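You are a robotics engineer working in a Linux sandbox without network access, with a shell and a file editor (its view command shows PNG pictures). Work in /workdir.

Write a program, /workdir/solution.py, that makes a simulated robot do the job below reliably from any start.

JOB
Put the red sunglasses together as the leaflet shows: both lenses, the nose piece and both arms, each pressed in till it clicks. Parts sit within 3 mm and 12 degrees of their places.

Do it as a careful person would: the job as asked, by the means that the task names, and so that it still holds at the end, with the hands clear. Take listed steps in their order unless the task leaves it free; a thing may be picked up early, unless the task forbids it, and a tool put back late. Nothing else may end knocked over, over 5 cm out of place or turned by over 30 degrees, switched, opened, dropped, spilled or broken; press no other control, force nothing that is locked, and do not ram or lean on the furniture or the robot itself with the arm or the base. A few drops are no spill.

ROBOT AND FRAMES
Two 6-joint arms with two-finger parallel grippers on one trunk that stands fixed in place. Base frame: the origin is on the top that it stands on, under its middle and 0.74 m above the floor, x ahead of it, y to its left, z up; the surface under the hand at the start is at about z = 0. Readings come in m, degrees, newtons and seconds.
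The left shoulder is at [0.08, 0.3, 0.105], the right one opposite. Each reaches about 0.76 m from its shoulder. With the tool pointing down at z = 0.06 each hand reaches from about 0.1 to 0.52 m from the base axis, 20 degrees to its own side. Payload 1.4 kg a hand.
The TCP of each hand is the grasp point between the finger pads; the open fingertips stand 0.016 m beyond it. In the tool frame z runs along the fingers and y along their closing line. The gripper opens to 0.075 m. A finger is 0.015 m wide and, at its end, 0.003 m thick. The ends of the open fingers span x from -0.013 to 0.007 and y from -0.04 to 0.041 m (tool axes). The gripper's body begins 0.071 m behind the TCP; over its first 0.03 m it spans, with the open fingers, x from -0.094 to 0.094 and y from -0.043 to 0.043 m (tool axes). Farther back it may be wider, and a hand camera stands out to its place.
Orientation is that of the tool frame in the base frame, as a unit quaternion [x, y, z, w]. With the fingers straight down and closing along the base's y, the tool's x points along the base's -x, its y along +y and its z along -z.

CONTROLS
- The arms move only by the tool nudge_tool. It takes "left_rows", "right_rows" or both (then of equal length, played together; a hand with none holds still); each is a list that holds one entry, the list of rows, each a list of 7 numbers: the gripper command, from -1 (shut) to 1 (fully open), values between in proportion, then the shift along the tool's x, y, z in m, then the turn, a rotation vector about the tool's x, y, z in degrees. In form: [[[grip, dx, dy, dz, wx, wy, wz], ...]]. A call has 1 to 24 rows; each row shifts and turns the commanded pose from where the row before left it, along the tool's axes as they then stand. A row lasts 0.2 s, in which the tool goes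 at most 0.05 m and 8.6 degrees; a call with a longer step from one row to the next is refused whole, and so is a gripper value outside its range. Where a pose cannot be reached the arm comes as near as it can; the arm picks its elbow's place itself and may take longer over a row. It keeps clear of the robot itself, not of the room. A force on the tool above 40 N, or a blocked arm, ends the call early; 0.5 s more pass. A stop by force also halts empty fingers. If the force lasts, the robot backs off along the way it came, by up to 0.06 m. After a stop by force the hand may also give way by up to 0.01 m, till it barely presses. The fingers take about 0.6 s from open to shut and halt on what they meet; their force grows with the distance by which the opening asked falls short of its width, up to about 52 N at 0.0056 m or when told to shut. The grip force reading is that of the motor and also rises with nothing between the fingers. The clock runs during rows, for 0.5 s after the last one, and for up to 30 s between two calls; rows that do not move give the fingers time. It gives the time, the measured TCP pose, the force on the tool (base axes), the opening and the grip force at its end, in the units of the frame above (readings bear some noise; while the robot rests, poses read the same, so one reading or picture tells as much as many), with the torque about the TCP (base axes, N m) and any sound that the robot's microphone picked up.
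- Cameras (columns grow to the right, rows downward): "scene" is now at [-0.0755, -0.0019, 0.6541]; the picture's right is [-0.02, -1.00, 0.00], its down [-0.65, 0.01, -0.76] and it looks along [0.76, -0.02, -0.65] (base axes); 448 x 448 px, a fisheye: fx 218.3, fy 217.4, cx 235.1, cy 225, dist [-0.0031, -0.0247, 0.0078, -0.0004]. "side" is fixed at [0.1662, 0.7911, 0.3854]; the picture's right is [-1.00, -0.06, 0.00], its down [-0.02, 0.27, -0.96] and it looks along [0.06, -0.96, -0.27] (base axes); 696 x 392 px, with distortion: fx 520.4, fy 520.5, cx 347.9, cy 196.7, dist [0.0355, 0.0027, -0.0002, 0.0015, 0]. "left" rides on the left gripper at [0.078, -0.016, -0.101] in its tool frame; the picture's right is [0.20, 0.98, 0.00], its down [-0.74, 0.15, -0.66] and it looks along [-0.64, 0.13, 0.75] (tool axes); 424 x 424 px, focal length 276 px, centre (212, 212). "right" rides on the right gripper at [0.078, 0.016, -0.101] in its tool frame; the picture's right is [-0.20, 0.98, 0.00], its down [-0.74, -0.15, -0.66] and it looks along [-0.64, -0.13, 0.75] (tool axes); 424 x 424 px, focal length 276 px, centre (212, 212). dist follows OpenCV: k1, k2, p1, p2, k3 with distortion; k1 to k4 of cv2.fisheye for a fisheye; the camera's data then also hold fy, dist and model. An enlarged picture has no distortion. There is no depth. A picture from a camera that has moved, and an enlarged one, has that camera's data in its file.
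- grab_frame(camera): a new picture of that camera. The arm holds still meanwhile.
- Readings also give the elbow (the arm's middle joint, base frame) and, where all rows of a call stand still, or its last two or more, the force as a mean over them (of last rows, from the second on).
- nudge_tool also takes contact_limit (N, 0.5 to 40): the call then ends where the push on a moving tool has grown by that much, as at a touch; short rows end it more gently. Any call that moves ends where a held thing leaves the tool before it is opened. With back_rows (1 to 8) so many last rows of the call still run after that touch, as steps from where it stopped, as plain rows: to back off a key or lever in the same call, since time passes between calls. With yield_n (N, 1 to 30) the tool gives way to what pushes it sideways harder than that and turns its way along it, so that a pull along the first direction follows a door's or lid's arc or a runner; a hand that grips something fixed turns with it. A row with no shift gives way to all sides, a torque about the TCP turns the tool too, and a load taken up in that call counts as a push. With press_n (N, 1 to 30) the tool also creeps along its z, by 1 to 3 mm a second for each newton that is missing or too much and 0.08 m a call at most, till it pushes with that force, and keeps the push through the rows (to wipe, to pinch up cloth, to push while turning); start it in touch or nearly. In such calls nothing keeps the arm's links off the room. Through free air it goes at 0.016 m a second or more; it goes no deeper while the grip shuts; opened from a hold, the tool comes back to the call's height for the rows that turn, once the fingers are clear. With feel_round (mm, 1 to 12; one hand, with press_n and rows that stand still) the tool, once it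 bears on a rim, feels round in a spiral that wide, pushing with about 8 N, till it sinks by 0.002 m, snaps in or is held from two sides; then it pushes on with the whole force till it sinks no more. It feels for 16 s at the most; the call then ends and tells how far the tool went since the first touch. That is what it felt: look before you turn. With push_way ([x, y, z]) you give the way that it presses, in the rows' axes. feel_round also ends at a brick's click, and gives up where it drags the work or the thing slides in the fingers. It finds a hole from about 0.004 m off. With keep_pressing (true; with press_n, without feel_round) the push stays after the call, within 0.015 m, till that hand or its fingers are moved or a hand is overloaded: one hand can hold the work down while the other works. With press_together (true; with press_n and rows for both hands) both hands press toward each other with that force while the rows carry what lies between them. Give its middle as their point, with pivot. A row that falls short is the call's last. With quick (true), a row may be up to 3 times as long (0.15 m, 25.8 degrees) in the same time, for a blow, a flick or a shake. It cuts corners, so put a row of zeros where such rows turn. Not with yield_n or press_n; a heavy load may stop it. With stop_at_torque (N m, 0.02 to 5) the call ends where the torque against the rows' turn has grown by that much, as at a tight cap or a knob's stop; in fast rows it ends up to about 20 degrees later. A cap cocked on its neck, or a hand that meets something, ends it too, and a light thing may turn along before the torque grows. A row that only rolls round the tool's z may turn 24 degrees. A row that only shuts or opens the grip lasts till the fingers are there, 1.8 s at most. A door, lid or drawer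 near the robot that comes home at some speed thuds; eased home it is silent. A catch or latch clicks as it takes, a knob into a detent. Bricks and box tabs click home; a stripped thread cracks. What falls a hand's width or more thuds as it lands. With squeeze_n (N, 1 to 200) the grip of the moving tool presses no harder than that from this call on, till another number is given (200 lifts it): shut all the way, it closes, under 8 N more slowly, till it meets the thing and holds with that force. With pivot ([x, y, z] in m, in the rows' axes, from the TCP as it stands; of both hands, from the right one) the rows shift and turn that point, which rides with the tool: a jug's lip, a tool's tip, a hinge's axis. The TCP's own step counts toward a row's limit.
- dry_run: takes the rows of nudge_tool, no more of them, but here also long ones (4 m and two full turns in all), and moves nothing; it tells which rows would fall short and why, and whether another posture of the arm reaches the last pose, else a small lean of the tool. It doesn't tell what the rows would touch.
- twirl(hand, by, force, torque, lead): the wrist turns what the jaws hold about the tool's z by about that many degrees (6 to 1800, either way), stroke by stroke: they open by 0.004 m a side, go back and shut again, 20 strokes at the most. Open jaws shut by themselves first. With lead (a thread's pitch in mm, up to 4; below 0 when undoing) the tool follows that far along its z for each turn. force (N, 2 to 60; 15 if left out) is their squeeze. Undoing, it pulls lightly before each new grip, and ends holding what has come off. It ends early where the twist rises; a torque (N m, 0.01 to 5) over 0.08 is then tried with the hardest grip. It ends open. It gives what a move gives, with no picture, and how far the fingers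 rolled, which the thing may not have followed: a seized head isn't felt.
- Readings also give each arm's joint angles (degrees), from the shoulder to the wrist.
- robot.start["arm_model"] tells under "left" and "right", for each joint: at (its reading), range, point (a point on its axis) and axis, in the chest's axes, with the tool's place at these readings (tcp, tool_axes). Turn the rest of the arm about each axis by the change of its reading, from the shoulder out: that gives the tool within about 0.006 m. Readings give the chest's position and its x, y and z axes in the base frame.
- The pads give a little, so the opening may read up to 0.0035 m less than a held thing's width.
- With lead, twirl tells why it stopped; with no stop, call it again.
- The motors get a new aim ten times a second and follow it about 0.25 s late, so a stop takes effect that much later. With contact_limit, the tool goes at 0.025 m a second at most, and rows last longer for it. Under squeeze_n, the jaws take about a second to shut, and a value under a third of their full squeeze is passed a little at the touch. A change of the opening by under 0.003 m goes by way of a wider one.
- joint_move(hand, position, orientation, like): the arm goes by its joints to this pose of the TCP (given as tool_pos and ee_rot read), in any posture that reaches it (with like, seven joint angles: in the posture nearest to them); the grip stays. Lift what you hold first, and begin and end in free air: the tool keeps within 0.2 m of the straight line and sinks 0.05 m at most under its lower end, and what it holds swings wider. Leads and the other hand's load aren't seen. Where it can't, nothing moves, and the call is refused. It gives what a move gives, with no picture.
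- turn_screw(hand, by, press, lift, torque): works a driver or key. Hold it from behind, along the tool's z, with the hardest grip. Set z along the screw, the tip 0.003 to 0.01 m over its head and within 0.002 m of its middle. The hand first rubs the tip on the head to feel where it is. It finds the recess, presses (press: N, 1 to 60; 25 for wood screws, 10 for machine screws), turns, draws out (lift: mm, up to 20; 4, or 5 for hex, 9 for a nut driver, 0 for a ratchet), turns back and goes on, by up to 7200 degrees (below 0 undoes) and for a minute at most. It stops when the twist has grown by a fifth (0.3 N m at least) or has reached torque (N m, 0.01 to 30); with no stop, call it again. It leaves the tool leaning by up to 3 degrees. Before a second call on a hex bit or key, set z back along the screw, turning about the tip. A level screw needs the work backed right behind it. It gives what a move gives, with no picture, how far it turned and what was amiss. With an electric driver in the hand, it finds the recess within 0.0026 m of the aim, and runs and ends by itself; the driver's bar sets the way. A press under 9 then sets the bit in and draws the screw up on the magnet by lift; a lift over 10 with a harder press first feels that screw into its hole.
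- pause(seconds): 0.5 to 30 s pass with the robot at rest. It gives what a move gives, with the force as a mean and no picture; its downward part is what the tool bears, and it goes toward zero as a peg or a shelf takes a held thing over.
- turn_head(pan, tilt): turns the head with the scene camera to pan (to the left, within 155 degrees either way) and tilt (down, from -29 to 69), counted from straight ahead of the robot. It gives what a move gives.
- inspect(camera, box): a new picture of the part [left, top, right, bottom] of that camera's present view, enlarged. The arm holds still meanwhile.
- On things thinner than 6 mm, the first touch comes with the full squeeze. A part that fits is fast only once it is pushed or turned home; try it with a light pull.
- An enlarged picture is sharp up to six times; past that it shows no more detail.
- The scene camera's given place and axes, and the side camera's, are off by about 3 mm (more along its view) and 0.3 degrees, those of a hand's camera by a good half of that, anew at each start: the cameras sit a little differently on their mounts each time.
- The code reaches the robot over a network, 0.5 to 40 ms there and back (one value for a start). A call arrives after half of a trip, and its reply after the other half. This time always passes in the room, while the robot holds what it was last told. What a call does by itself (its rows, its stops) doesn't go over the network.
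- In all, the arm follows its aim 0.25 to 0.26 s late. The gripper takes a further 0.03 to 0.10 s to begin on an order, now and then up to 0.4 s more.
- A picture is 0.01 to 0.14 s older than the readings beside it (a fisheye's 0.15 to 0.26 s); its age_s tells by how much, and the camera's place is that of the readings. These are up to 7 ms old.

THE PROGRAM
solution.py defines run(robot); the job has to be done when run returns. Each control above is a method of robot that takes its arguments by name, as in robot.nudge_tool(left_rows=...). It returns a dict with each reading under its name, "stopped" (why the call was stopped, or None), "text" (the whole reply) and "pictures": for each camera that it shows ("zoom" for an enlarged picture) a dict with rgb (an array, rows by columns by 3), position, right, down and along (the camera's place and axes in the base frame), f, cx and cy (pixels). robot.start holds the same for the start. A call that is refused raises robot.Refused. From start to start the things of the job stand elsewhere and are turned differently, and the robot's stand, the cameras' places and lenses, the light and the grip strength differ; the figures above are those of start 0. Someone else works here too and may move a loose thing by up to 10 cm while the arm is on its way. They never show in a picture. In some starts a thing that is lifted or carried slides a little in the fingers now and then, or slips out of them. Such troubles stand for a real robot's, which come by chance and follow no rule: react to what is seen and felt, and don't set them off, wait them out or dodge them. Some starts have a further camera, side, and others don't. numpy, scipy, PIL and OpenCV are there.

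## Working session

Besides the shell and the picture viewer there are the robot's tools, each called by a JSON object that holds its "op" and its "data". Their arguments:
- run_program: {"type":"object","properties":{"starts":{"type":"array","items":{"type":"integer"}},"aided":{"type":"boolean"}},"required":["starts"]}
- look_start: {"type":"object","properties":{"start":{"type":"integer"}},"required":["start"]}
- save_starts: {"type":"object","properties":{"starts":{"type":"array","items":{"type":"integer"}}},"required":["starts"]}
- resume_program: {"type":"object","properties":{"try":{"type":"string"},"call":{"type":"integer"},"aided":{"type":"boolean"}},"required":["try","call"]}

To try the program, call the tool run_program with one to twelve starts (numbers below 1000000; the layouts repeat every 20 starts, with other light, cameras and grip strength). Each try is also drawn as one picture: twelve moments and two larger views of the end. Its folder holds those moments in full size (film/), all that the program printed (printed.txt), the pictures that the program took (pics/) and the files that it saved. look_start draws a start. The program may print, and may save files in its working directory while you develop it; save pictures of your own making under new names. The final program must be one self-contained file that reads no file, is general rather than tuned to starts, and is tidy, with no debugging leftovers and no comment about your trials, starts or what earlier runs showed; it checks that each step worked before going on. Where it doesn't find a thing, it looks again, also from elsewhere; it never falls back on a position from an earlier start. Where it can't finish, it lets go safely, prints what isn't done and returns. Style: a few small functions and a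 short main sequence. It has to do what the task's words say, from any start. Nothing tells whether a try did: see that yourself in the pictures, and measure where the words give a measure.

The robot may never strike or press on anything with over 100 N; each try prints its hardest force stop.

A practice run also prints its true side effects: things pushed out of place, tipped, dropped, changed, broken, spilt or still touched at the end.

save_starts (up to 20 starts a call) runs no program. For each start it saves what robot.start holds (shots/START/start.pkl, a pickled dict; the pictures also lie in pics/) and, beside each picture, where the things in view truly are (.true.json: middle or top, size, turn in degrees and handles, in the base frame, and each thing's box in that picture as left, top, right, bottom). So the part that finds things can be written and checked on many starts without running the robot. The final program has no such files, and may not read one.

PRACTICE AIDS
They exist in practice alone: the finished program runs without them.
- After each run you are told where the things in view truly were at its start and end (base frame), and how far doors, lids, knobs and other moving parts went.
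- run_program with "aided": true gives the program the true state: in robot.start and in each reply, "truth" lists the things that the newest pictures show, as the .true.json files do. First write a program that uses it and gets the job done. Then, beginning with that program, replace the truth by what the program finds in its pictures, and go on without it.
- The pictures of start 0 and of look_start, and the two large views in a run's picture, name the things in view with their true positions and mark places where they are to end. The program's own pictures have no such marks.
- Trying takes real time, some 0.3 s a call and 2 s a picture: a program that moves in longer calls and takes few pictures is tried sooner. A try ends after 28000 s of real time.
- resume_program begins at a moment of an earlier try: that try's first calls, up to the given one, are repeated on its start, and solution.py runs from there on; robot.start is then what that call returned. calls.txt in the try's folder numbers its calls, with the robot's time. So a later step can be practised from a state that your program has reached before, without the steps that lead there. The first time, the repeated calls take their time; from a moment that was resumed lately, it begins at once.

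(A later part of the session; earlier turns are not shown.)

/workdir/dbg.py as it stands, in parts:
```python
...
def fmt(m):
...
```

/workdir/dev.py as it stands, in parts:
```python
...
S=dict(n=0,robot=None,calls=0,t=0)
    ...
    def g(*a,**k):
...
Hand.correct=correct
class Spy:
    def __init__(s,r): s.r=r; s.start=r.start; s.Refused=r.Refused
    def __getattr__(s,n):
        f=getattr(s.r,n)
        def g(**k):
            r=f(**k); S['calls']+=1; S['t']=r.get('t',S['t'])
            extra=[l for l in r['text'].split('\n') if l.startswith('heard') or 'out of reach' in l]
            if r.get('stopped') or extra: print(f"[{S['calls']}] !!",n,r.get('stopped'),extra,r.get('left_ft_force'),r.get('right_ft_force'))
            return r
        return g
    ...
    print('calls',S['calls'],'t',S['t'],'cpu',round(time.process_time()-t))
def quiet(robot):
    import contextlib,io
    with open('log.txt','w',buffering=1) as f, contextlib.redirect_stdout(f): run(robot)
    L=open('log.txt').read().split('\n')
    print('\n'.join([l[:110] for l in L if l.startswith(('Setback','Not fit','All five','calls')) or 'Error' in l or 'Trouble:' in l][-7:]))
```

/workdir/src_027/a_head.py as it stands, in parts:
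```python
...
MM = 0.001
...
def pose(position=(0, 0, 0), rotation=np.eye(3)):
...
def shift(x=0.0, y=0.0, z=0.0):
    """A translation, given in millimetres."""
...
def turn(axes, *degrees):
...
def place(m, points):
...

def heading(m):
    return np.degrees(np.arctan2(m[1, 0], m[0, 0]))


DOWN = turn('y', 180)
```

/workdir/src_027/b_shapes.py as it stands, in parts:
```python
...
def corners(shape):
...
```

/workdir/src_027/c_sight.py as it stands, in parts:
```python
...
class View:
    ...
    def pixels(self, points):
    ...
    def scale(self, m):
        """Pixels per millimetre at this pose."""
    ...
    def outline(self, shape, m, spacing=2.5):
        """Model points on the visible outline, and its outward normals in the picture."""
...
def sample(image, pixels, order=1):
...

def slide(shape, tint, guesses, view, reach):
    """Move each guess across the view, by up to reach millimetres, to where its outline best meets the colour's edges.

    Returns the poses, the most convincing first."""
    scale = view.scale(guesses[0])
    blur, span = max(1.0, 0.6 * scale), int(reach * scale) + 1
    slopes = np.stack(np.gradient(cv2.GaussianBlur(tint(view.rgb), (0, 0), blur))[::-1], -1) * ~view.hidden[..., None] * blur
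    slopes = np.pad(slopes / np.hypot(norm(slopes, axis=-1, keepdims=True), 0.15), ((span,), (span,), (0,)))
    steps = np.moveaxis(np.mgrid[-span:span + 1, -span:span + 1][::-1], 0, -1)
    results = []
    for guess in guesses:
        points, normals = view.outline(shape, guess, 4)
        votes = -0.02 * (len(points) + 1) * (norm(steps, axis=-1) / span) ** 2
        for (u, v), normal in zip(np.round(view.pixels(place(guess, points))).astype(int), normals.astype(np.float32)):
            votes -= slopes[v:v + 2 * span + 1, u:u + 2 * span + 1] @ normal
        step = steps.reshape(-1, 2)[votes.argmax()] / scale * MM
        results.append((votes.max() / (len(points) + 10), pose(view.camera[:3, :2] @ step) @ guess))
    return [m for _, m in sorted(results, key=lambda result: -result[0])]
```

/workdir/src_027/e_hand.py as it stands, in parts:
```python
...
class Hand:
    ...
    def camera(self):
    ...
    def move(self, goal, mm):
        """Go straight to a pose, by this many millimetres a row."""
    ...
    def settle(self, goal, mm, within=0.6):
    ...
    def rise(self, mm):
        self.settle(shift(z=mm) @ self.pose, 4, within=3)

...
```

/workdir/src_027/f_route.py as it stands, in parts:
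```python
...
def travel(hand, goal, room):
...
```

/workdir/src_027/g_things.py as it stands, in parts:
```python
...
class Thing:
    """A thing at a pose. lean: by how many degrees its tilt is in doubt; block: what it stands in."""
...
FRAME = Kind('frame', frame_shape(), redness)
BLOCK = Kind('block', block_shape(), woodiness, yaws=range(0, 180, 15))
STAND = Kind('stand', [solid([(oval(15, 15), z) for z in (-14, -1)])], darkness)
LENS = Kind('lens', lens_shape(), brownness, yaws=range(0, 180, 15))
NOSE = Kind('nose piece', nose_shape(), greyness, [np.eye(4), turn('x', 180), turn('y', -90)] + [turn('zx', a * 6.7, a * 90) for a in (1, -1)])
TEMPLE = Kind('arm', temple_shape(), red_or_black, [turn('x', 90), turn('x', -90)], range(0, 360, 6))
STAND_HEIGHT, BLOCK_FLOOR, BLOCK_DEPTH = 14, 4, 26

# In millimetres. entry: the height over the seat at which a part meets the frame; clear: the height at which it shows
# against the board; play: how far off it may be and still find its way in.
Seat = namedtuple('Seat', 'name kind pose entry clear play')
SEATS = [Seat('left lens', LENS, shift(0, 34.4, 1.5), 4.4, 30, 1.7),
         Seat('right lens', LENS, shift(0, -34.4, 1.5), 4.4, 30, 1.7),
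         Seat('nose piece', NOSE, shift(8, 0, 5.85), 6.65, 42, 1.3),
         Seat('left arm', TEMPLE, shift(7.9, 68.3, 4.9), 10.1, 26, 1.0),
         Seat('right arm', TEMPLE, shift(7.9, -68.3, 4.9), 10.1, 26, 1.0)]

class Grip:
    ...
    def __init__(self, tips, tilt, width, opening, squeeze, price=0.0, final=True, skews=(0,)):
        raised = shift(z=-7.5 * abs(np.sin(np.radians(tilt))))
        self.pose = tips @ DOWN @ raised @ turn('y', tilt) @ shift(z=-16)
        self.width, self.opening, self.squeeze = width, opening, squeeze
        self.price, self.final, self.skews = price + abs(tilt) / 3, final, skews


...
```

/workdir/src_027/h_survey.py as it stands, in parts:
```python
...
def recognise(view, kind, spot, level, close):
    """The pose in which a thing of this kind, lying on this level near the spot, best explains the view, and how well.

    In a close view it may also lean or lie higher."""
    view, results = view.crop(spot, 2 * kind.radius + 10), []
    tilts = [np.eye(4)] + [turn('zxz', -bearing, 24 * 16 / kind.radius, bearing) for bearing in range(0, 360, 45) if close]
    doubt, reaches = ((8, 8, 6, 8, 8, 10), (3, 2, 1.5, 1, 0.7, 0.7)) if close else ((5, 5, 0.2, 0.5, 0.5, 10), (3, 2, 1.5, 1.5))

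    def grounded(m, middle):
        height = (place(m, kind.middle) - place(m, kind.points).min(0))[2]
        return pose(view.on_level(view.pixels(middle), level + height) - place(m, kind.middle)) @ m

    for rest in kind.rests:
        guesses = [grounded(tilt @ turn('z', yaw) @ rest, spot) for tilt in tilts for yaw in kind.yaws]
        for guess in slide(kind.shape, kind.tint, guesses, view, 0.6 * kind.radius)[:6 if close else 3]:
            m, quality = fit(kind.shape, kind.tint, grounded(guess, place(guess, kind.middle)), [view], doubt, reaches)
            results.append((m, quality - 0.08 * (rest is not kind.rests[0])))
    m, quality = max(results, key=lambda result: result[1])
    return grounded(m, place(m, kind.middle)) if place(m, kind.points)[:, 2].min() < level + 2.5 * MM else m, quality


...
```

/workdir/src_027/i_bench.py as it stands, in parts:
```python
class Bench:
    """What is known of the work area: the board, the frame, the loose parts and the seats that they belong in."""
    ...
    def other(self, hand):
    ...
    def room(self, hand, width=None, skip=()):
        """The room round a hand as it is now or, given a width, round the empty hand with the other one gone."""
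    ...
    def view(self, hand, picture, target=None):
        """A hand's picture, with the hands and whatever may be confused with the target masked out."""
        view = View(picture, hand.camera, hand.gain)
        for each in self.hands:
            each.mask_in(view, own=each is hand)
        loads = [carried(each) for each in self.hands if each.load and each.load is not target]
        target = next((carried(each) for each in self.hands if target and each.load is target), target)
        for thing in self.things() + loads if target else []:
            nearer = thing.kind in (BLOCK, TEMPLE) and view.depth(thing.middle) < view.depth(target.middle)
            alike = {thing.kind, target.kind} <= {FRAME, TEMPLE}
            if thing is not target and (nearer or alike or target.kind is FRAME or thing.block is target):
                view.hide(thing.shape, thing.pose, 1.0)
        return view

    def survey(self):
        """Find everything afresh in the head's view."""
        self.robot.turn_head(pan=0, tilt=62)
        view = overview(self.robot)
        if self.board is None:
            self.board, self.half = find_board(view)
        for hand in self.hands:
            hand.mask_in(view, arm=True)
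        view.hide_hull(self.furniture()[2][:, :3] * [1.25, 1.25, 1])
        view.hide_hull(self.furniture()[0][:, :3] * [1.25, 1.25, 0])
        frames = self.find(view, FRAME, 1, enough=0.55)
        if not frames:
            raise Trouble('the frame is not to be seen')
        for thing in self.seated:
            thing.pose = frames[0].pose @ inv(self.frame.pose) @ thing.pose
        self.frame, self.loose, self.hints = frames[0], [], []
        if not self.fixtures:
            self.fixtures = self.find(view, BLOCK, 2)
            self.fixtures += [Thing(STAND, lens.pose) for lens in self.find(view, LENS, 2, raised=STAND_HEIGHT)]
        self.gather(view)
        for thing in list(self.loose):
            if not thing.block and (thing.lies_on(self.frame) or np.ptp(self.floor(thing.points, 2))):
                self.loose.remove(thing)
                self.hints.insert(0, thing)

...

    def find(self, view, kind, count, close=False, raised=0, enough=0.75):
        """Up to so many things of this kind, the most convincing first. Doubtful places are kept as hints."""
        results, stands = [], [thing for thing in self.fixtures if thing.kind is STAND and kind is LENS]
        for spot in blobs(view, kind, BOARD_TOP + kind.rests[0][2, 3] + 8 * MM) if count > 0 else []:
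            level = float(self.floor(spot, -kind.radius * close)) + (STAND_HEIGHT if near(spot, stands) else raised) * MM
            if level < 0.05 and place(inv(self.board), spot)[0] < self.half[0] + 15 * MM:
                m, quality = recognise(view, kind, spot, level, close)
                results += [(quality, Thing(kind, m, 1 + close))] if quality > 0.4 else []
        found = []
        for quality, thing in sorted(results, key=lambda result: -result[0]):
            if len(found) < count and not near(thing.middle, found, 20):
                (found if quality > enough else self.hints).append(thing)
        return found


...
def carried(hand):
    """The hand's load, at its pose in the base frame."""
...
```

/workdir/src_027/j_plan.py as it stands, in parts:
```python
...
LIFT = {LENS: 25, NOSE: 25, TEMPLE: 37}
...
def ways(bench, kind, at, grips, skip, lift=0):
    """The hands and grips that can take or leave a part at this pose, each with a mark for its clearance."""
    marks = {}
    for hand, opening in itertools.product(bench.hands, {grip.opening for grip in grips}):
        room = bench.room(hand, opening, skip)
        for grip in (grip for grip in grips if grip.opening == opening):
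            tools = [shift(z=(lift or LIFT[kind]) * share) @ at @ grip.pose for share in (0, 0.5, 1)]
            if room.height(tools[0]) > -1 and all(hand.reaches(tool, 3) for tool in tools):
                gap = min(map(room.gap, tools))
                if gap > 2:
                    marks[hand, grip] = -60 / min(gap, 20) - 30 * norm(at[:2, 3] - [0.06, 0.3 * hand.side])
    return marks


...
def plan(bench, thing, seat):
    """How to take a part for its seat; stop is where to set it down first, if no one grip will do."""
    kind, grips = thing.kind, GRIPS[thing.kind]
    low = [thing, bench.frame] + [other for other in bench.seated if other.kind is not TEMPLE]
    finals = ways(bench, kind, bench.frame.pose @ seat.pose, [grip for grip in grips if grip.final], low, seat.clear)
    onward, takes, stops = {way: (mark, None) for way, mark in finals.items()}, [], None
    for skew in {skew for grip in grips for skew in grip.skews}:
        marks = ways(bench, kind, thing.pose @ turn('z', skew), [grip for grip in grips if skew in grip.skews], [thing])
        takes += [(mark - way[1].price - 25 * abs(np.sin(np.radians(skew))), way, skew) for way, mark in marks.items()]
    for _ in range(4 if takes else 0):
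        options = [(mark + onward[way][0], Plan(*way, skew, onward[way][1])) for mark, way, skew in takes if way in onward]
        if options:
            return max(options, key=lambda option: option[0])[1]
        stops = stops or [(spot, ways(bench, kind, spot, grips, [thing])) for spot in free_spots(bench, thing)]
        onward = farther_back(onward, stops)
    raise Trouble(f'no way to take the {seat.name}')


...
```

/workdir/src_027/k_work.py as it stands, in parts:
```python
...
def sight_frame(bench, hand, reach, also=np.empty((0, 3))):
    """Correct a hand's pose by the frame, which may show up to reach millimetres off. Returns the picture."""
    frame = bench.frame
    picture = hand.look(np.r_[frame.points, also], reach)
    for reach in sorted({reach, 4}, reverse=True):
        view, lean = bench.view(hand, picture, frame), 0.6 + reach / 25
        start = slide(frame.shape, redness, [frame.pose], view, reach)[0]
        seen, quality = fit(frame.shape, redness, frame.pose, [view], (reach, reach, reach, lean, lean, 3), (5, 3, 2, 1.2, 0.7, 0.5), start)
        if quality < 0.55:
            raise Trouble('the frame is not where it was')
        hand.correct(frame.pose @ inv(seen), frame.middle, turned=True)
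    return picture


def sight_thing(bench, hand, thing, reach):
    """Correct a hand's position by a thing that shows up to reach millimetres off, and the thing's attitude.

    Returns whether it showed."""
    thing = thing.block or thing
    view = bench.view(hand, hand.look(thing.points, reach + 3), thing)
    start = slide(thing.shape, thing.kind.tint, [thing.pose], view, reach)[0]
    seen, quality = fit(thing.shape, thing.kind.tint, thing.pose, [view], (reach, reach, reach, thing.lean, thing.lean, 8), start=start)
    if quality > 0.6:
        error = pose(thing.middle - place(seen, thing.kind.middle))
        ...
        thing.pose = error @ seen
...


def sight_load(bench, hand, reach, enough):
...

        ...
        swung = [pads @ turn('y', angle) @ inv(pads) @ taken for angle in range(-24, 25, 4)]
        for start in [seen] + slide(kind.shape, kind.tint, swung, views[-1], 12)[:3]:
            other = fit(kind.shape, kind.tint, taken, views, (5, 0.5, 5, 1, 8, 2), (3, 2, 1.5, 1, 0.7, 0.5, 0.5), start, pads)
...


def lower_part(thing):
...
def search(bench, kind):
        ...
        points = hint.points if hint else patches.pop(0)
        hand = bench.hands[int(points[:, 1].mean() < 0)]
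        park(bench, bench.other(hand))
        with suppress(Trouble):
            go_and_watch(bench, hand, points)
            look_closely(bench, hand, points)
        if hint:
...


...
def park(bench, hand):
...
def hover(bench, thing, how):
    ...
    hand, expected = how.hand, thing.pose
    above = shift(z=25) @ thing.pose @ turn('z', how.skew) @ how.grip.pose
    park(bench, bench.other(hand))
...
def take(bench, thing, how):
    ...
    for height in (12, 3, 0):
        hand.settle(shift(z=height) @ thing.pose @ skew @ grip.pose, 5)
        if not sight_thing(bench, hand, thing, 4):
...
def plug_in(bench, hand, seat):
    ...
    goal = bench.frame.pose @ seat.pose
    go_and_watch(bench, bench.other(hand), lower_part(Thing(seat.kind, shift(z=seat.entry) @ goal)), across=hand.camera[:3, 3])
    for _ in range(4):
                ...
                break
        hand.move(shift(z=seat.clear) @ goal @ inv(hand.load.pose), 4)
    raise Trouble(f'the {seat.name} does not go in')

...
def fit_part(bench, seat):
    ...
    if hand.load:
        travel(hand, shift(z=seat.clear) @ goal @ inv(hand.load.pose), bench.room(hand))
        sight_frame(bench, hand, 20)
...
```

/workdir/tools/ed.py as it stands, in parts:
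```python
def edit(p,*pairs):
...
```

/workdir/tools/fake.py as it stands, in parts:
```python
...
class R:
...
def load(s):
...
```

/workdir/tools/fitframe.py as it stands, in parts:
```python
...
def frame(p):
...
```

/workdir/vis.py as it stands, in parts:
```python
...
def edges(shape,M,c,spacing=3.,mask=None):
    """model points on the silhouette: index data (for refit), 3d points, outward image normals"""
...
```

View /tmp/m.png

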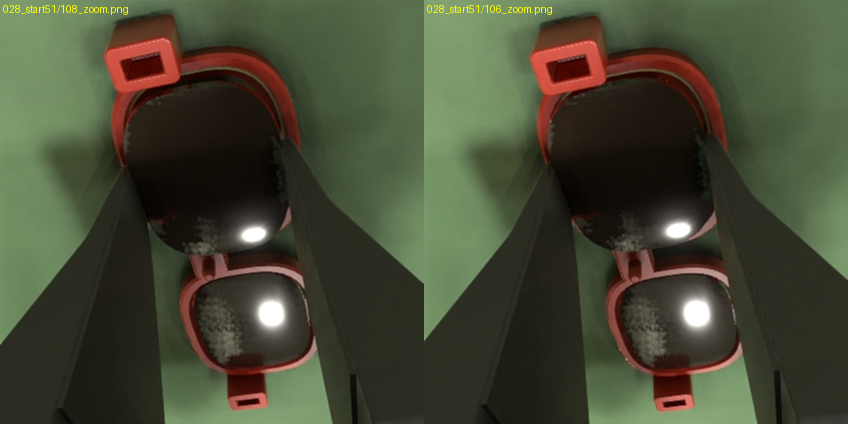

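```bash
cd /workdir && cat tools/ed.py && python - <<'E'
import sys; sys.path.insert(0,'tools')
from ed import edit
s=open('src/c_sight.py').read()
i=s.index('def slide(')
s=s[:i]+'''def slide(shape, tint, guesses, views, reach, axes=None):
    """Move each guess to where its outline best meets the colour's edges. Returns the poses, the most convincing first.

    They move by up to reach millimetres along two axes, by default across the view."""
    middle, count = place(guesses[0], corners(shape).mean(0)), 2j * int(reach * views[0].scale(guesses[0]) + 1) + 1j
    grid = np.moveaxis(np.mgrid[-1:1:count, -1:1:count], 0, -1)
    steps = reach * MM * grid @ (views[0].camera[:3, :2] if axes is None else axes).T
    votes, voters = np.zeros((len(guesses), *grid.shape[:2])), np.full(len(guesses), 10)
    for view in views:
        shifts, blur = view.pixels(middle + steps) - view.pixels(middle), max(1.0, 0.6 * view.scale(guesses[0]))
        span = int(abs(shifts).max()) + 1
        slopes = np.stack(np.gradient(cv2.GaussianBlur(tint(view.rgb), (0, 0), blur))[::-1], -1) * ~view.hidden[..., None] * blur
        slopes = np.pad(slopes / np.hypot(norm(slopes, axis=-1, keepdims=True), 0.15), ((span,), (span,), (0,)))
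        for i, guess in enumerate(guesses):
            points, normals = view.outline(shape, guess, 4)
            tally = np.zeros((2 * span + 1, 2 * span + 1))
            for (u, v), normal in zip(np.round(view.pixels(place(guess, points))).astype(int), normals.astype(np.float32)):
                tally -= slopes[v:v + 2 * span + 1, u:u + 2 * span + 1] @ normal
            votes[i] += sample(tally, shifts + span)
            voters[i] += len(points)
    votes = (votes / voters[:, None, None] - 0.02 * (grid ** 2).sum(-1)).reshape(len(guesses), -1)
    return [pose(steps.reshape(-1, 3)[votes[i].argmax()]) @ guesses[i] for i in np.argsort(-votes.max(1))]
'''
open('src/c_sight.py','w').write(s)
edit('src/h_survey.py',("slide(kind.shape, kind.tint, guesses, view, 0.6","slide(kind.shape, kind.tint, guesses, [view], 0.6"))
edit('src/a_head.py',("def heading(m):",'''def raised(tool, mm):
    """The tool's pose drawn back upward, as steeply as can be without either finger moving sideways."""
    way = np.cross(tool[:3, 1], np.cross([0, 0, 1], tool[:3, 1]))
    return shift(*mm * way / norm(way)) @ tool


def heading(m):'''))
edit('src/g_things.py',
("""# In millimetres. entry: the height over the seat at which a part meets the frame; clear: the height at which it shows
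# against the board; play: how far off it may be and still find its way in.""",
"""# entry: the height over the seat at which a part meets the frame; clear: a place over the seat where it shows against
# the board; play: how far off it may be and still find its way in. In millimetres."""),
("4.4, 30, 1.7),\n         Seat('right","4.4, (0, 0, 30), 1.7),\n         Seat('right"),("4.4, 30, 1.7)","4.4, (0, 0, 30), 1.7)"),
("6.65, 42, 1.3","6.65, (20, 0, 40), 1.3"),("10.1, 26, 1.0),","10.1, (0, 0, 26), 1.0),"),("10.1, 26, 1.0)]","10.1, (0, 0, 26), 1.0)]"),
("""        raised = shift(z=-7.5 * abs(np.sin(np.radians(tilt))))
        self.pose = tips @ DOWN @ raised @ turn""","""        self.pose = tips @ DOWN @ shift(z=-7.5 * abs(np.sin(np.radians(tilt)))) @ turn"""),
("STAND_HEIGHT, BLOCK_FLOOR","LOOKALIKES = {FRAME: (LENS, NOSE, TEMPLE, BLOCK, STAND), LENS: (LENS,), NOSE: (LENS, STAND), TEMPLE: (FRAME, TEMPLE), BLOCK: ()}\nSTAND_HEIGHT, BLOCK_FLOOR"))
edit('src/i_bench.py',("""            alike = {thing.kind, target.kind} <= {FRAME, TEMPLE}
            if thing is not target and (nearer or alike or target.kind is FRAME or thing.block is target):""",
"""            if thing is not target and (nearer or thing.kind in LOOKALIKES[target.kind] or thing.block is target):"""),
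("def find(self, view, kind, count, close=False, raised=0, enough=0.75)","def find(self, view, kind, count, close=False, height=0, enough=0.75)"),("else raised) * MM","else height) * MM"),("raised=STAND_HEIGHT","height=STAND_HEIGHT"))
edit('src/j_plan.py',("tools = [shift(z=(lift or LIFT[kind]) * share) @ at @ grip.pose for","tools = [raised(at @ grip.pose, (lift or LIFT[kind]) * share) for"),("low, seat.clear)","low, seat.clear[2])"))
edit('src/e_hand.py',("self.settle(shift(z=mm) @ self.pose, 4, within=3)","self.settle(raised(self.pose, mm), 4, within=3)"))
edit('src/k_work.py',("[frame.pose], view, reach)","[frame.pose], [view], reach)"),("[thing.pose], view, reach)","[thing.pose], [view], reach)"),
("swung, views[-1], 12)[:3]","swung, views, 12, pads[:3, [0, 2]])[:3]"),
("""        hand = bench.hands[int(points[:, 1].mean() < 0)]
        park(bench, bench.other(hand))
""","""        hand = bench.hands[int(points[:, 1].mean() < 0)]
        for each in bench.hands:
            if each is not hand or each.grip < 1:
                park(bench, each)
"""),
("above = shift(z=25) @ thing.pose @ turn('z', how.skew) @ how.grip.pose","above = raised(thing.pose @ turn('z', how.skew) @ how.grip.pose, 25)"),
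("hand.settle(shift(z=height) @ thing.pose @ skew @ grip.pose, 5)","hand.settle(raised(thing.pose @ skew @ grip.pose, height), 5)"),
("        hand.move(shift(z=seat.clear) @ goal @ inv(hand.load.pose), 4)\n","        hand.rise(seat.entry)\n        hand.move(goal @ shift(*seat.clear) @ inv(hand.load.pose), 4)\n"),
("travel(hand, shift(z=seat.clear) @ goal @ inv(hand.load.pose), bench.room(hand))","travel(hand, goal @ shift(*seat.clear) @ inv(hand.load.pose), bench.room(hand))"),
("lower_part(Thing(seat.kind, shift(z=seat.entry) @ goal))","lower_part(Thing(seat.kind, goal @ shift(z=seat.entry)))"))
edit('dev.py',("""        def g(**k):
            r=f(**k);""","""        def g(**k):
            r=drop(f,n,k) or f(**k);"""),
("class Spy:",'''def drop(f,n,k):
    """practice only: let the carried part fall once, somewhere on its way"""
    D=S.get('drop'); b=S.get('bench')
    if not D or n!='nudge_tool' or not b: return
    h=next((h for h in b.hands if h.load and h.name+'_rows' in k),None)
    if not h or 'press_n' in k or b.empty[0].name not in D['seats']: return
    rows=k[h.name+'_rows'][0]
    if D['rows']>=len(rows): D['rows']-=len(rows); return
    i=D['rows']; S['drop']=None
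    if i: f(**{h.name+'_rows':[rows[:i]]})
    r=f(**{h.name+'_rows':[[[min(1,(h.width+8)/37.5-1),0,0,0,0,0,0]]*4]}); h.reply=r
    print('DROPPED',h.load.kind.name,fmt(carried(h).pose))
    return f(**{h.name+'_rows':[[[-1,0,0,0,0,0,0]]*4]})|{'stopped':'left the tool'}
class Spy:'''),
("def quiet(robot):",'''def dropping(seats,most):
    def go(robot):
        rng=np.random.default_rng(int(robot.start['pictures']['scene']['rgb'].sum()))
        S['drop']=dict(seats=[seats[rng.integers(len(seats))]],rows=int(rng.integers(2,most))); quiet(robot)
    return go
def quiet(robot):'''),("('Setback','Not fit','All five','calls')","('Setback','Not fit','All five','calls','DROPPED')"))
E
sh tools/build.sh && python -c "import core" && grep -n "'\(sight\|check\)'" dev.py | head -2
```

```text
def edit(p,*pairs):
    p='/workdir/src/'+p; s=open(p).read()
    for a,b in pairs:
        assert s.count(a)==1,(p,s.count(a),a); s=s.replace(a,b)
    open(p,'w').write(s)
12:    if name.startswith(('sight','check')):Traceback (most recent call last):
  File "<stdin>", line 29, in <module>
  File "/workdir/tools/ed.py", line 2, in edit
    p='/workdir/src/'+p; s=open(p).read()
                           ~~~~^^^
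FileNotFoundError: [Errno 2] No such file or directory: '/workdir/src/src/h_survey.py'
```

{"op": "run_program", "data": {"starts": [51,71,60,65,66,70,55,56,58,59,61,62]}}

```text
start 51: the program ran to its end; ended at 2 s after 8 calls; force stops 0; side effects: none; picture: runs/029_start51/film.png
truly, at the start (base frame, m): dark lens middle [0.244, 0.12, 0.024], turned -90.0 degrees; sunglasses arm middle [0.347, 0.112, 0.08], turned -90.0 degrees; dark lens middle [0.244, -0.18, 0.024], turned -90.0 degrees; sunglasses arm middle [0.347, -0.168, 0.08], turned -90.0 degrees; nose piece middle [0.156, -0.057, 0.01], turned 167.0 degrees; green work board middle [0.334, -0.03, 0.019], turned -90.0 degrees; sunglasses frame middle [0.274, -0.03, 0.016], turned -90.0 degrees; leaflet middle [0.617, 0.028, 0.133], turned -90.0 degrees; folded grey t-shirt middle [0.15, 0.648, 0.029], turned -89.0 degrees
truly, at the end (base frame, m): dark lens middle [0.244, 0.12, 0.024], turned -90.0 degrees; sunglasses arm middle [0.347, 0.112, 0.08], turned -90.0 degrees; dark lens middle [0.244, -0.18, 0.024], turned -90.0 degrees; sunglasses arm middle [0.347, -0.168, 0.08], turned -90.0 degrees; nose piece middle [0.156, -0.057, 0.01], turned 167.0 degrees; green work board middle [0.334, -0.03, 0.019], turned -90.0 degrees; sunglasses frame middle [0.274, -0.03, 0.016], turned -90.0 degrees; leaflet middle [0.617, 0.028, 0.133], turned -90.0 degrees; folded grey t-shirt middle [0.15, 0.648, 0.029], turned -89.0 degrees
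TypeError: 'View' object is not subscriptable
calls 8 t 1.4 cpu 1

start 71: the program ran to its end; ended at 2 s after 8 calls; force stops 0; side effects: none; picture: runs/029_start71/film.png
truly, at the start (base frame, m): dark lens middle [0.244, 0.12, 0.024], turned -90.0 degrees; sunglasses arm middle [0.347, 0.112, 0.08], turned -90.0 degrees; dark lens middle [0.244, -0.18, 0.024], turned -90.0 degrees; sunglasses arm middle [0.347, -0.168, 0.08], turned -90.0 degrees; nose piece middle [0.156, -0.057, 0.01], turned 167.0 degrees; green work board middle [0.334, -0.03, 0.019], turned -90.0 degrees; sunglasses frame middle [0.274, -0.03, 0.016], turned -90.0 degrees; leaflet middle [0.617, 0.028, 0.133], turned -90.0 degrees; folded grey t-shirt middle [0.15, 0.648, 0.029], turned -89.0 degrees
truly, at the end (base frame, m): dark lens middle [0.244, 0.12, 0.024], turned -90.0 degrees; sunglasses arm middle [0.347, 0.112, 0.08], turned -90.0 degrees; dark lens middle [0.244, -0.18, 0.024], turned -90.0 degrees; sunglasses arm middle [0.347, -0.168, 0.08], turned -90.0 degrees; nose piece middle [0.156, -0.057, 0.01], turned 167.0 degrees; green work board middle [0.334, -0.03, 0.019], turned -90.0 degrees; sunglasses frame middle [0.274, -0.03, 0.016], turned -90.0 degrees; leaflet middle [0.617, 0.028, 0.133], turned -90.0 degrees; folded grey t-shirt middle [0.15, 0.648, 0.029], turned -89.0 degrees
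TypeError: 'View' object is not subscriptable
calls 8 t 1.3 cpu 1

start 60: the program ran to its end; ended at 2 s after 8 calls; force stops 0; side effects: none; picture: runs/029_start60/film.png
truly, at the start (base frame, m): dark lens middle [0.194, 0.07, 0.024], turned -90.0 degrees; sunglasses arm middle [0.297, 0.062, 0.08], turned -90.0 degrees; dark lens middle [0.194, -0.23, 0.024], turned -90.0 degrees; sunglasses arm middle [0.297, -0.218, 0.08], turned -90.0 degrees; nose piece middle [0.322, -0.156, 0.015], turned -29.0 degrees; green work board middle [0.284, -0.08, 0.019], turned -90.0 degrees; sunglasses frame middle [0.224, -0.08, 0.016], turned -90.0 degrees; leaflet middle [0.58, -0.054, 0.133], turned -90.0 degrees; folded grey t-shirt middle [0.1, 0.598, 0.029], turned -89.0 degrees; folded grey t-shirt middle [0.107, 0.601, 0.009], turned -91.0 degrees
truly, at the end (base frame, m): dark lens middle [0.194, 0.07, 0.024], turned -90.0 degrees; sunglasses arm middle [0.297, 0.062, 0.08], turned -90.0 degrees; dark lens middle [0.194, -0.23, 0.024], turned -90.0 degrees; sunglasses arm middle [0.297, -0.218, 0.08], turned -90.0 degrees; nose piece middle [0.322, -0.156, 0.015], turned -29.0 degrees; green work board middle [0.284, -0.08, 0.019], turned -90.0 degrees; sunglasses frame middle [0.224, -0.08, 0.016], turned -90.0 degrees; leaflet middle [0.58, -0.054, 0.133], turned -90.0 degrees; folded grey t-shirt middle [0.1, 0.598, 0.029], turned -89.0 degrees; folded grey t-shirt middle [0.107, 0.601, 0.009], turned -91.0 degrees
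TypeError: 'View' object is not subscriptable
calls 8 t 1.3 cpu 1

start 65: the program ran to its end; ended at 2 s after 8 calls; force stops 0; side effects: none; picture: runs/029_start65/film.png
truly, at the start (base frame, m): dark lens middle [0.244, 0.17, 0.024], turned -90.0 degrees; sunglasses arm middle [0.347, 0.162, 0.08], turned -90.0 degrees; dark lens middle [0.244, -0.13, 0.024], turned -90.0 degrees; sunglasses arm middle [0.347, -0.118, 0.08], turned -90.0 degrees; nose piece middle [0.414, 0.052, 0.015], turned 126.0 degrees; leaflet middle [0.627, 0.129, 0.133], turned -92.0 degrees; green work board middle [0.334, 0.02, 0.019], turned -90.0 degrees; sunglasses frame middle [0.274, 0.02, 0.016], turned -90.0 degrees
truly, at the end (base frame, m): dark lens middle [0.244, 0.17, 0.024], turned -90.0 degrees; sunglasses arm middle [0.347, 0.162, 0.08], turned -90.0 degrees; dark lens middle [0.244, -0.13, 0.024], turned -90.0 degrees; sunglasses arm middle [0.347, -0.118, 0.08], turned -90.0 degrees; nose piece middle [0.414, 0.052, 0.015], turned 126.0 degrees; leaflet middle [0.627, 0.129, 0.133], turned -92.0 degrees; green work board middle [0.334, 0.02, 0.019], turned -90.0 degrees; sunglasses frame middle [0.274, 0.02, 0.016], turned -90.0 degrees
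TypeError: 'View' object is not subscriptable
calls 8 t 1.2 cpu 1

start 66: the program ran to its end; ended at 2 s after 8 calls; force stops 0; side effects: none; picture: runs/029_start66/film.png
truly, at the start (base frame, m): dark lens middle [0.244, 0.12, 0.024], turned -90.0 degrees; sunglasses arm middle [0.347, 0.112, 0.08], turned -90.0 degrees; dark lens middle [0.244, -0.18, 0.024], turned -90.0 degrees; sunglasses arm middle [0.347, -0.168, 0.08], turned -90.0 degrees; nose piece middle [0.417, 0.093, 0.015], turned 151.0 degrees; green work board middle [0.334, -0.03, 0.019], turned -90.0 degrees; sunglasses frame middle [0.274, -0.03, 0.016], turned -90.0 degrees; leaflet middle [0.628, -0.026, 0.133], turned -87.0 degrees; folded grey t-shirt middle [0.15, 0.648, 0.029], turned -89.0 degrees
truly, at the end (base frame, m): dark lens middle [0.244, 0.12, 0.024], turned -90.0 degrees; sunglasses arm middle [0.347, 0.112, 0.08], turned -90.0 degrees; dark lens middle [0.244, -0.18, 0.024], turned -90.0 degrees; sunglasses arm middle [0.347, -0.168, 0.08], turned -90.0 degrees; nose piece middle [0.417, 0.093, 0.015], turned 151.0 degrees; green work board middle [0.334, -0.03, 0.019], turned -90.0 degrees; sunglasses frame middle [0.274, -0.03, 0.016], turned -90.0 degrees; leaflet middle [0.628, -0.026, 0.133], turned -87.0 degrees; folded grey t-shirt middle [0.15, 0.648, 0.029], turned -89.0 degrees
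TypeError: 'View' object is not subscriptable
calls 8 t 1.4 cpu 1

start 70: the program ran to its end; ended at 2 s after 8 calls; force stops 0; side effects: none; picture: runs/029_start70/film.png
truly, at the start (base frame, m): dark lens middle [0.244, 0.17, 0.024], turned -90.0 degrees; sunglasses arm middle [0.347, 0.162, 0.08], turned -90.0 degrees; dark lens middle [0.244, -0.13, 0.024], turned -90.0 degrees; sunglasses arm middle [0.347, -0.118, 0.08], turned -90.0 degrees; nose piece middle [0.296, -0.153, 0.015], turned 92.0 degrees; green work board middle [0.334, 0.02, 0.019], turned -90.0 degrees; sunglasses frame middle [0.274, 0.02, 0.016], turned -90.0 degrees; leaflet middle [0.627, 0.05, 0.133], turned -91.0 degrees
truly, at the end (base frame, m): dark lens middle [0.244, 0.17, 0.024], turned -90.0 degrees; sunglasses arm middle [0.347, 0.162, 0.08], turned -90.0 degrees; dark lens middle [0.244, -0.13, 0.024], turned -90.0 degrees; sunglasses arm middle [0.347, -0.118, 0.08], turned -90.0 degrees; nose piece middle [0.296, -0.153, 0.015], turned 92.0 degrees; green work board middle [0.334, 0.02, 0.019], turned -90.0 degrees; sunglasses frame middle [0.274, 0.02, 0.016], turned -90.0 degrees; leaflet middle [0.627, 0.05, 0.133], turned -91.0 degrees
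TypeError: 'View' object is not subscriptable
calls 8 t 1.3 cpu 1

start 55: the program ran to its end; ended at 2 s after 8 calls; force stops 0; side effects: none; picture: runs/029_start55/film.png
truly, at the start (base frame, m): dark lens middle [0.244, 0.17, 0.024], turned -90.0 degrees; sunglasses arm middle [0.347, 0.162, 0.08], turned -90.0 degrees; dark lens middle [0.244, -0.13, 0.024], turned -90.0 degrees; sunglasses arm middle [0.347, -0.118, 0.08], turned -90.0 degrees; nose piece middle [0.329, -0.011, 0.015], turned -35.0 degrees; green work board middle [0.334, 0.02, 0.019], turned -90.0 degrees; sunglasses frame middle [0.274, 0.02, 0.016], turned -90.0 degrees; leaflet middle [0.626, 0.05, 0.133], turned -92.0 degrees
truly, at the end (base frame, m): dark lens middle [0.244, 0.17, 0.024], turned -90.0 degrees; sunglasses arm middle [0.347, 0.162, 0.08], turned -90.0 degrees; dark lens middle [0.244, -0.13, 0.024], turned -90.0 degrees; sunglasses arm middle [0.347, -0.118, 0.08], turned -90.0 degrees; nose piece middle [0.329, -0.011, 0.015], turned -35.0 degrees; green work board middle [0.334, 0.02, 0.019], turned -90.0 degrees; sunglasses frame middle [0.274, 0.02, 0.016], turned -90.0 degrees; leaflet middle [0.626, 0.05, 0.133], turned -92.0 degrees
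TypeError: 'View' object is not subscriptable
calls 8 t 1.3 cpu 1

start 56: the program ran to its end; ended at 2 s after 8 calls; force stops 0; side effects: none; picture: runs/029_start56/film.png
truly, at the start (base frame, m): dark lens middle [0.194, 0.12, 0.024], turned -90.0 degrees; sunglasses arm middle [0.297, 0.112, 0.08], turned -90.0 degrees; dark lens middle [0.194, -0.18, 0.024], turned -90.0 degrees; sunglasses arm middle [0.297, -0.168, 0.08], turned -90.0 degrees; nose piece middle [0.294, 0.145, 0.015], turned 5.0 degrees; leaflet middle [0.565, 0.075, 0.133], turned -89.0 degrees; green work board middle [0.284, -0.03, 0.019], turned -90.0 degrees; sunglasses frame middle [0.224, -0.03, 0.016], turned -90.0 degrees
truly, at the end (base frame, m): dark lens middle [0.194, 0.12, 0.024], turned -90.0 degrees; sunglasses arm middle [0.297, 0.112, 0.08], turned -90.0 degrees; dark lens middle [0.194, -0.18, 0.024], turned -90.0 degrees; sunglasses arm middle [0.297, -0.168, 0.08], turned -90.0 degrees; nose piece middle [0.294, 0.145, 0.015], turned 5.0 degrees; leaflet middle [0.565, 0.075, 0.133], turned -89.0 degrees; green work board middle [0.284, -0.03, 0.019], turned -90.0 degrees; sunglasses frame middle [0.224, -0.03, 0.016], turned -90.0 degrees
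TypeError: 'View' object is not subscriptable
calls 8 t 1.4 cpu 1

start 58: the program ran to its end; ended at 2 s after 8 calls; force stops 0; side effects: none; picture: runs/029_start58/film.png
truly, at the start (base frame, m): dark lens middle [0.244, 0.12, 0.024], turned -90.0 degrees; sunglasses arm middle [0.347, 0.112, 0.08], turned -90.0 degrees; dark lens middle [0.244, -0.18, 0.024], turned -90.0 degrees; sunglasses arm middle [0.347, -0.168, 0.08], turned -90.0 degrees; nose piece middle [0.091, 0.078, 0.007], turned 115.0 degrees; green work board middle [0.334, -0.03, 0.019], turned -90.0 degrees; sunglasses frame middle [0.274, -0.03, 0.016], turned -90.0 degrees; leaflet middle [0.633, -0.044, 0.133], turned -92.0 degrees; folded grey t-shirt middle [0.15, 0.648, 0.029], turned -89.0 degrees
truly, at the end (base frame, m): dark lens middle [0.244, 0.12, 0.024], turned -90.0 degrees; sunglasses arm middle [0.347, 0.112, 0.08], turned -90.0 degrees; dark lens middle [0.244, -0.18, 0.024], turned -90.0 degrees; sunglasses arm middle [0.347, -0.168, 0.08], turned -90.0 degrees; nose piece middle [0.091, 0.078, 0.007], turned 115.0 degrees; green work board middle [0.334, -0.03, 0.019], turned -90.0 degrees; sunglasses frame middle [0.274, -0.03, 0.016], turned -90.0 degrees; leaflet middle [0.633, -0.044, 0.133], turned -92.0 degrees; folded grey t-shirt middle [0.15, 0.648, 0.029], turned -89.0 degrees
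TypeError: 'View' object is not subscriptable
calls 8 t 1.4 cpu 1

start 59: the program ran to its end; ended at 2 s after 8 calls; force stops 0; side effects: none; picture: runs/029_start59/film.png
truly, at the start (base frame, m): dark lens middle [0.244, 0.12, 0.024], turned -90.0 degrees; sunglasses arm middle [0.347, 0.112, 0.08], turned -90.0 degrees; dark lens middle [0.244, -0.18, 0.024], turned -90.0 degrees; sunglasses arm middle [0.347, -0.168, 0.08], turned -90.0 degrees; nose piece middle [0.172, 0.054, 0.015], turned -32.0 degrees; green work board middle [0.334, -0.03, 0.019], turned -90.0 degrees; sunglasses frame middle [0.274, -0.03, 0.016], turned -90.0 degrees; leaflet middle [0.624, -0.064, 0.133], turned -91.0 degrees; folded grey t-shirt middle [0.15, 0.648, 0.029], turned -89.0 degrees; folded grey t-shirt middle [0.157, 0.651, 0.009], turned -91.0 degrees
truly, at the end (base frame, m): dark lens middle [0.244, 0.12, 0.024], turned -90.0 degrees; sunglasses arm middle [0.347, 0.112, 0.08], turned -90.0 degrees; dark lens middle [0.244, -0.18, 0.024], turned -90.0 degrees; sunglasses arm middle [0.347, -0.168, 0.08], turned -90.0 degrees; nose piece middle [0.172, 0.054, 0.015], turned -32.0 degrees; green work board middle [0.334, -0.03, 0.019], turned -90.0 degrees; sunglasses frame middle [0.274, -0.03, 0.016], turned -90.0 degrees; leaflet middle [0.624, -0.064, 0.133], turned -91.0 degrees; folded grey t-shirt middle [0.15, 0.648, 0.029], turned -89.0 degrees; folded grey t-shirt middle [0.157, 0.651, 0.009], turned -91.0 degrees
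TypeError: 'View' object is not subscriptable
calls 8 t 1.4 cpu 1

start 61: the program ran to its end; ended at 2 s after 8 calls; force stops 0; side effects: none; picture: runs/029_start61/film.png
truly, at the start (base frame, m): dark lens middle [0.244, 0.12, 0.024], turned -90.0 degrees; sunglasses arm middle [0.347, 0.112, 0.08], turned -90.0 degrees; dark lens middle [0.244, -0.18, 0.024], turned -90.0 degrees; sunglasses arm middle [0.347, -0.168, 0.08], turned -90.0 degrees; nose piece middle [0.334, 0.031, 0.015], turned 95.0 degrees; green work board middle [0.334, -0.03, 0.019], turned -90.0 degrees; sunglasses frame middle [0.274, -0.03, 0.016], turned -90.0 degrees; leaflet middle [0.618, -0.068, 0.133], turned -90.0 degrees; folded grey t-shirt middle [0.15, 0.648, 0.029], turned -89.0 degrees
truly, at the end (base frame, m): dark lens middle [0.244, 0.12, 0.024], turned -90.0 degrees; sunglasses arm middle [0.347, 0.112, 0.08], turned -90.0 degrees; dark lens middle [0.244, -0.18, 0.024], turned -90.0 degrees; sunglasses arm middle [0.347, -0.168, 0.08], turned -90.0 degrees; nose piece middle [0.334, 0.031, 0.015], turned 95.0 degrees; green work board middle [0.334, -0.03, 0.019], turned -90.0 degrees; sunglasses frame middle [0.274, -0.03, 0.016], turned -90.0 degrees; leaflet middle [0.618, -0.068, 0.133], turned -90.0 degrees; folded grey t-shirt middle [0.15, 0.648, 0.029], turned -89.0 degrees
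TypeError: 'View' object is not subscriptable
calls 8 t 1.3 cpu 1

start 62: the program ran to its end; ended at 2 s after 8 calls; force stops 0; side effects: none; picture: runs/029_start62/film.png
truly, at the start (base frame, m): dark lens middle [0.194, 0.07, 0.024], turned -90.0 degrees; sunglasses arm middle [0.297, 0.062, 0.08], turned -90.0 degrees; dark lens middle [0.194, -0.23, 0.024], turned -90.0 degrees; sunglasses arm middle [0.297, -0.218, 0.08], turned -90.0 degrees; nose piece middle [0.305, -0.306, 0.015], turned -146.0 degrees; green work board middle [0.284, -0.08, 0.019], turned -90.0 degrees; leaflet middle [0.57, -0.064, 0.133], turned -92.0 degrees; sunglasses frame middle [0.224, -0.08, 0.016], turned -90.0 degrees; folded grey t-shirt middle [0.1, 0.598, 0.029], turned -89.0 degrees; folded grey t-shirt middle [0.107, 0.601, 0.009], turned -91.0 degrees
truly, at the end (base frame, m): dark lens middle [0.194, 0.07, 0.024], turned -90.0 degrees; sunglasses arm middle [0.297, 0.062, 0.08], turned -90.0 degrees; dark lens middle [0.194, -0.23, 0.024], turned -90.0 degrees; sunglasses arm middle [0.297, -0.218, 0.08], turned -90.0 degrees; nose piece middle [0.305, -0.306, 0.015], turned -146.0 degrees; green work board middle [0.284, -0.08, 0.019], turned -90.0 degrees; leaflet middle [0.57, -0.064, 0.133], turned -92.0 degrees; sunglasses frame middle [0.224, -0.08, 0.016], turned -90.0 degrees; folded grey t-shirt middle [0.1, 0.598, 0.029], turned -89.0 degrees; folded grey t-shirt middle [0.107, 0.601, 0.009], turned -91.0 degrees
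TypeError: 'View' object is not subscriptable
calls 8 t 1.3 cpu 1
```

```bash
cd /workdir && python - <<'E'
import sys; sys.path.insert(0,'tools')
from ed import edit
edit('h_survey.py',("slide(kind.shape, kind.tint, guesses, view, 0.6","slide(kind.shape, kind.tint, guesses, [view], 0.6"))
edit('a_head.py',("def heading(m):",'''def raised(tool, mm):
    """The tool's pose drawn back upward, as steeply as can be without either finger moving sideways."""
    way = np.cross(tool[:3, 1], np.cross([0, 0, 1], tool[:3, 1]))
    return shift(*mm * way / norm(way)) @ tool


def heading(m):'''))
edit('g_things.py',
("""# In millimetres. entry: the height over the seat at which a part meets the frame; clear: the height at which it shows
# against the board; play: how far off it may be and still find its way in.""",
"""# entry: the height over the seat at which a part meets the frame; clear: a place over the seat where it shows against
# the board; play: how far off it may be and still find its way in. In millimetres."""),
("4.4, 30, 1.7),\n         Seat('right","4.4, (0, 0, 30), 1.7),\n         Seat('right"),("4.4, 30, 1.7)","4.4, (0, 0, 30), 1.7)"),
("6.65, 42, 1.3","6.65, (20, 0, 40), 1.3"),("10.1, 26, 1.0),","10.1, (0, 0, 26), 1.0),"),("10.1, 26, 1.0)]","10.1, (0, 0, 26), 1.0)]"),
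("""        raised = shift(z=-7.5 * abs(np.sin(np.radians(tilt))))
        self.pose = tips @ DOWN @ raised @ turn""","""        self.pose = tips @ DOWN @ shift(z=-7.5 * abs(np.sin(np.radians(tilt)))) @ turn"""),
("STAND_HEIGHT, BLOCK_FLOOR","LOOKALIKES = {FRAME: (LENS, NOSE, TEMPLE, BLOCK, STAND), LENS: (LENS,), NOSE: (LENS, STAND), TEMPLE: (FRAME, TEMPLE), BLOCK: ()}\nSTAND_HEIGHT, BLOCK_FLOOR"))
edit('i_bench.py',("""            alike = {thing.kind, target.kind} <= {FRAME, TEMPLE}
            if thing is not target and (nearer or alike or target.kind is FRAME or thing.block is target):""",
"""            if thing is not target and (nearer or thing.kind in LOOKALIKES[target.kind] or thing.block is target):"""),
("def find(self, view, kind, count, close=False, raised=0, enough=0.75)","def find(self, view, kind, count, close=False, height=0, enough=0.75)"),("else raised) * MM","else height) * MM"),("raised=STAND_HEIGHT","height=STAND_HEIGHT"))
edit('j_plan.py',("tools = [shift(z=(lift or LIFT[kind]) * share) @ at @ grip.pose for","tools = [raised(at @ grip.pose, (lift or LIFT[kind]) * share) for"),("low, seat.clear)","low, seat.clear[2])"))
edit('e_hand.py',("self.settle(shift(z=mm) @ self.pose, 4, within=3)","self.settle(raised(self.pose, mm), 4, within=3)"))
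edit('k_work.py',("[frame.pose], view, reach)","[frame.pose], [view], reach)"),("[thing.pose], view, reach)","[thing.pose], [view], reach)"),
("swung, views[-1], 12)[:3]","swung, views, 12, pads[:3, [0, 2]])[:3]"),
("""        hand = bench.hands[int(points[:, 1].mean() < 0)]
        park(bench, bench.other(hand))
""","""        hand = bench.hands[int(points[:, 1].mean() < 0)]
        for each in bench.hands:
            if each is not hand or each.grip < 1:
                park(bench, each)
"""),
("above = shift(z=25) @ thing.pose @ turn('z', how.skew) @ how.grip.pose","above = raised(thing.pose @ turn('z', how.skew) @ how.grip.pose, 25)"),
("hand.settle(shift(z=height) @ thing.pose @ skew @ grip.pose, 5)","hand.settle(raised(thing.pose @ skew @ grip.pose, height), 5)"),
("        hand.move(shift(z=seat.clear) @ goal @ inv(hand.load.pose), 4)\n","        hand.rise(seat.entry)\n        hand.move(goal @ shift(*seat.clear) @ inv(hand.load.pose), 4)\n"),
("travel(hand, shift(z=seat.clear) @ goal @ inv(hand.load.pose), bench.room(hand))","travel(hand, goal @ shift(*seat.clear) @ inv(hand.load.pose), bench.room(hand))"),
("lower_part(Thing(seat.kind, shift(z=seat.entry) @ goal))","lower_part(Thing(seat.kind, goal @ shift(z=seat.entry)))"))
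edit('../dev.py',("""        def g(**k):
            r=f(**k);""","""        def g(**k):
            r=drop(f,n,k) or f(**k);"""),
("class Spy:",'''def drop(f,n,k):
    """practice only: let the carried part fall once, somewhere on its way"""
    D=S.get('drop'); b=S.get('bench')
    if not D or n!='nudge_tool' or not b: return
    h=next((h for h in b.hands if h.load and h.name+'_rows' in k),None)
    if not h or 'press_n' in k or b.empty[0].name not in D['seats']: return
    rows=k[h.name+'_rows'][0]
    if D['rows']>=len(rows): D['rows']-=len(rows); return
    i=D['rows']; S['drop']=None
    if i: f(**{h.name+'_rows':[rows[:i]]})
    r=f(**{h.name+'_rows':[[[min(1,(h.width+8)/37.5-1),0,0,0,0,0,0]]*4]}); h.reply=r
    print('DROPPED',h.load.kind.name,fmt(carried(h).pose))
    return f(**{h.name+'_rows':[[[-1,0,0,0,0,0,0]]*4]})|{'stopped':'left the tool'}
class Spy:'''),
("def quiet(robot):",'''def dropping(seats,most):
    def go(robot):
        rng=np.random.default_rng(int(robot.start['pictures']['scene']['rgb'].sum()))
        S['drop']=dict(seats=[seats[rng.integers(len(seats))]],rows=int(rng.integers(2,most))); quiet(robot)
    return go
def quiet(robot):'''),("('Setback','Not fit','All five','calls')","('Setback','Not fit','All five','calls','DROPPED')"))
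E
sh tools/build.sh && python -c "import dev" && cat > tools/svy.py <<'E'
"""offline: survey on the saved pictures of all 20 layouts"""
import sys; sys.path.insert(0,'/workdir/tools')
from fake import *
for s in map(int,sys.argv[1:]) if sys.argv[1:] else range(20):
    d=load(s); b=Bench(R(d)); t=time.time(); b.survey()
    print(s,f'{time.time()-t:.1f}s',[t.kind.name[:2] for t in b.loose],[(np.round(t.middle*1000),round(heading(t.pose))) for t in b.loose if t.kind is NOSE],'hints',[(t.kind.name,np.round(t.middle*1000)) for t in b.hints])
E
python tools/svy.py; which pyflakes; python -m pyflakes core.py 2>&1 | head
```

```text
0 4.1s ['ar', 'ar', 'le', 'le', 'no'] [(array([ 325., -154.,   15.]), 60)] hints []
1 3.7s ['ar', 'ar', 'le', 'le', 'no'] [(array([343.,  34.,  15.]), -174)] hints []
2 1.7s ['ar', 'ar', 'le', 'le', 'no'] [(array([ 308., -304.,   15.]), -57)] hints []
3 5.9s ['ar', 'ar', 'le', 'le', 'no'] [(array([68., 53.,  7.]), -39)] hints []
4 2.6s ['ar', 'ar', 'le', 'le', 'no'] [(array([ 390., -162.,   15.]), 47)] hints []
5 3.3s ['ar', 'ar', 'le', 'le', 'no'] [(array([406.,  55.,  15.]), -147)] hints []
6 3.2s ['ar', 'ar', 'le', 'le', 'no'] [(array([411.,  92.,  15.]), -120)] hints []
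7 2.5s ['ar', 'ar', 'le', 'le', 'no'] [(array([ 397., -179.,   15.]), -86)] hints []
8 1.9s ['ar', 'ar', 'le', 'le', 'no'] [(array([135., 161.,  15.]), -169)] hints []
9 2.6s ['ar', 'ar', 'le', 'le'] [] hints [('nose piece', array([337., 192.,  18.])), ('nose piece', array([ 63., 381.,  10.]))]
10 2.5s ['ar', 'ar', 'le', 'le', 'no'] [(array([ 299., -158.,   15.]), -179)] hints []
11 2.6s ['ar', 'ar', 'le', 'le'] [] hints [('nose piece', array([157., -60.,   7.])), ('nose piece', array([  63., -380.,   10.]))]
12 3.6s ['ar', 'ar', 'le', 'le', 'no'] [(array([ 443., -229.,   15.]), 83)] hints []
13 4.0s ['ar', 'ar', 'le', 'le', 'no'] [(array([285., 220.,  15.]), 20)] hints []
14 6.0s ['ar', 'ar', 'le', 'le', 'no'] [(array([188., 174.,  15.]), -126)] hints []
15 3.9s ['ar', 'ar', 'le', 'le', 'no'] [(array([330.,  -8.,  15.]), 55)] hints []
16 2.8s ['ar', 'ar', 'le', 'le', 'no'] [(array([290., 151.,  15.]), 93)] hints []
17 4.9s ['ar', 'ar', 'le', 'le', 'no'] [(array([ 86., -42.,   7.]), 88)] hints []
18 5.0s ['ar', 'ar', 'le', 'le', 'no'] [(array([87., 78.,  7.]), -156)] hints []
19 3.6s ['ar', 'ar', 'le', 'le'] [] hints [('nose piece', array([175.,  55.,  15.]))]
python3.13: No module named pyflakeswhich: no pyflakes in (/usr/local/sbin:/usr/local/bin:/usr/sbin:/usr/bin:/sbin:/bin)
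```

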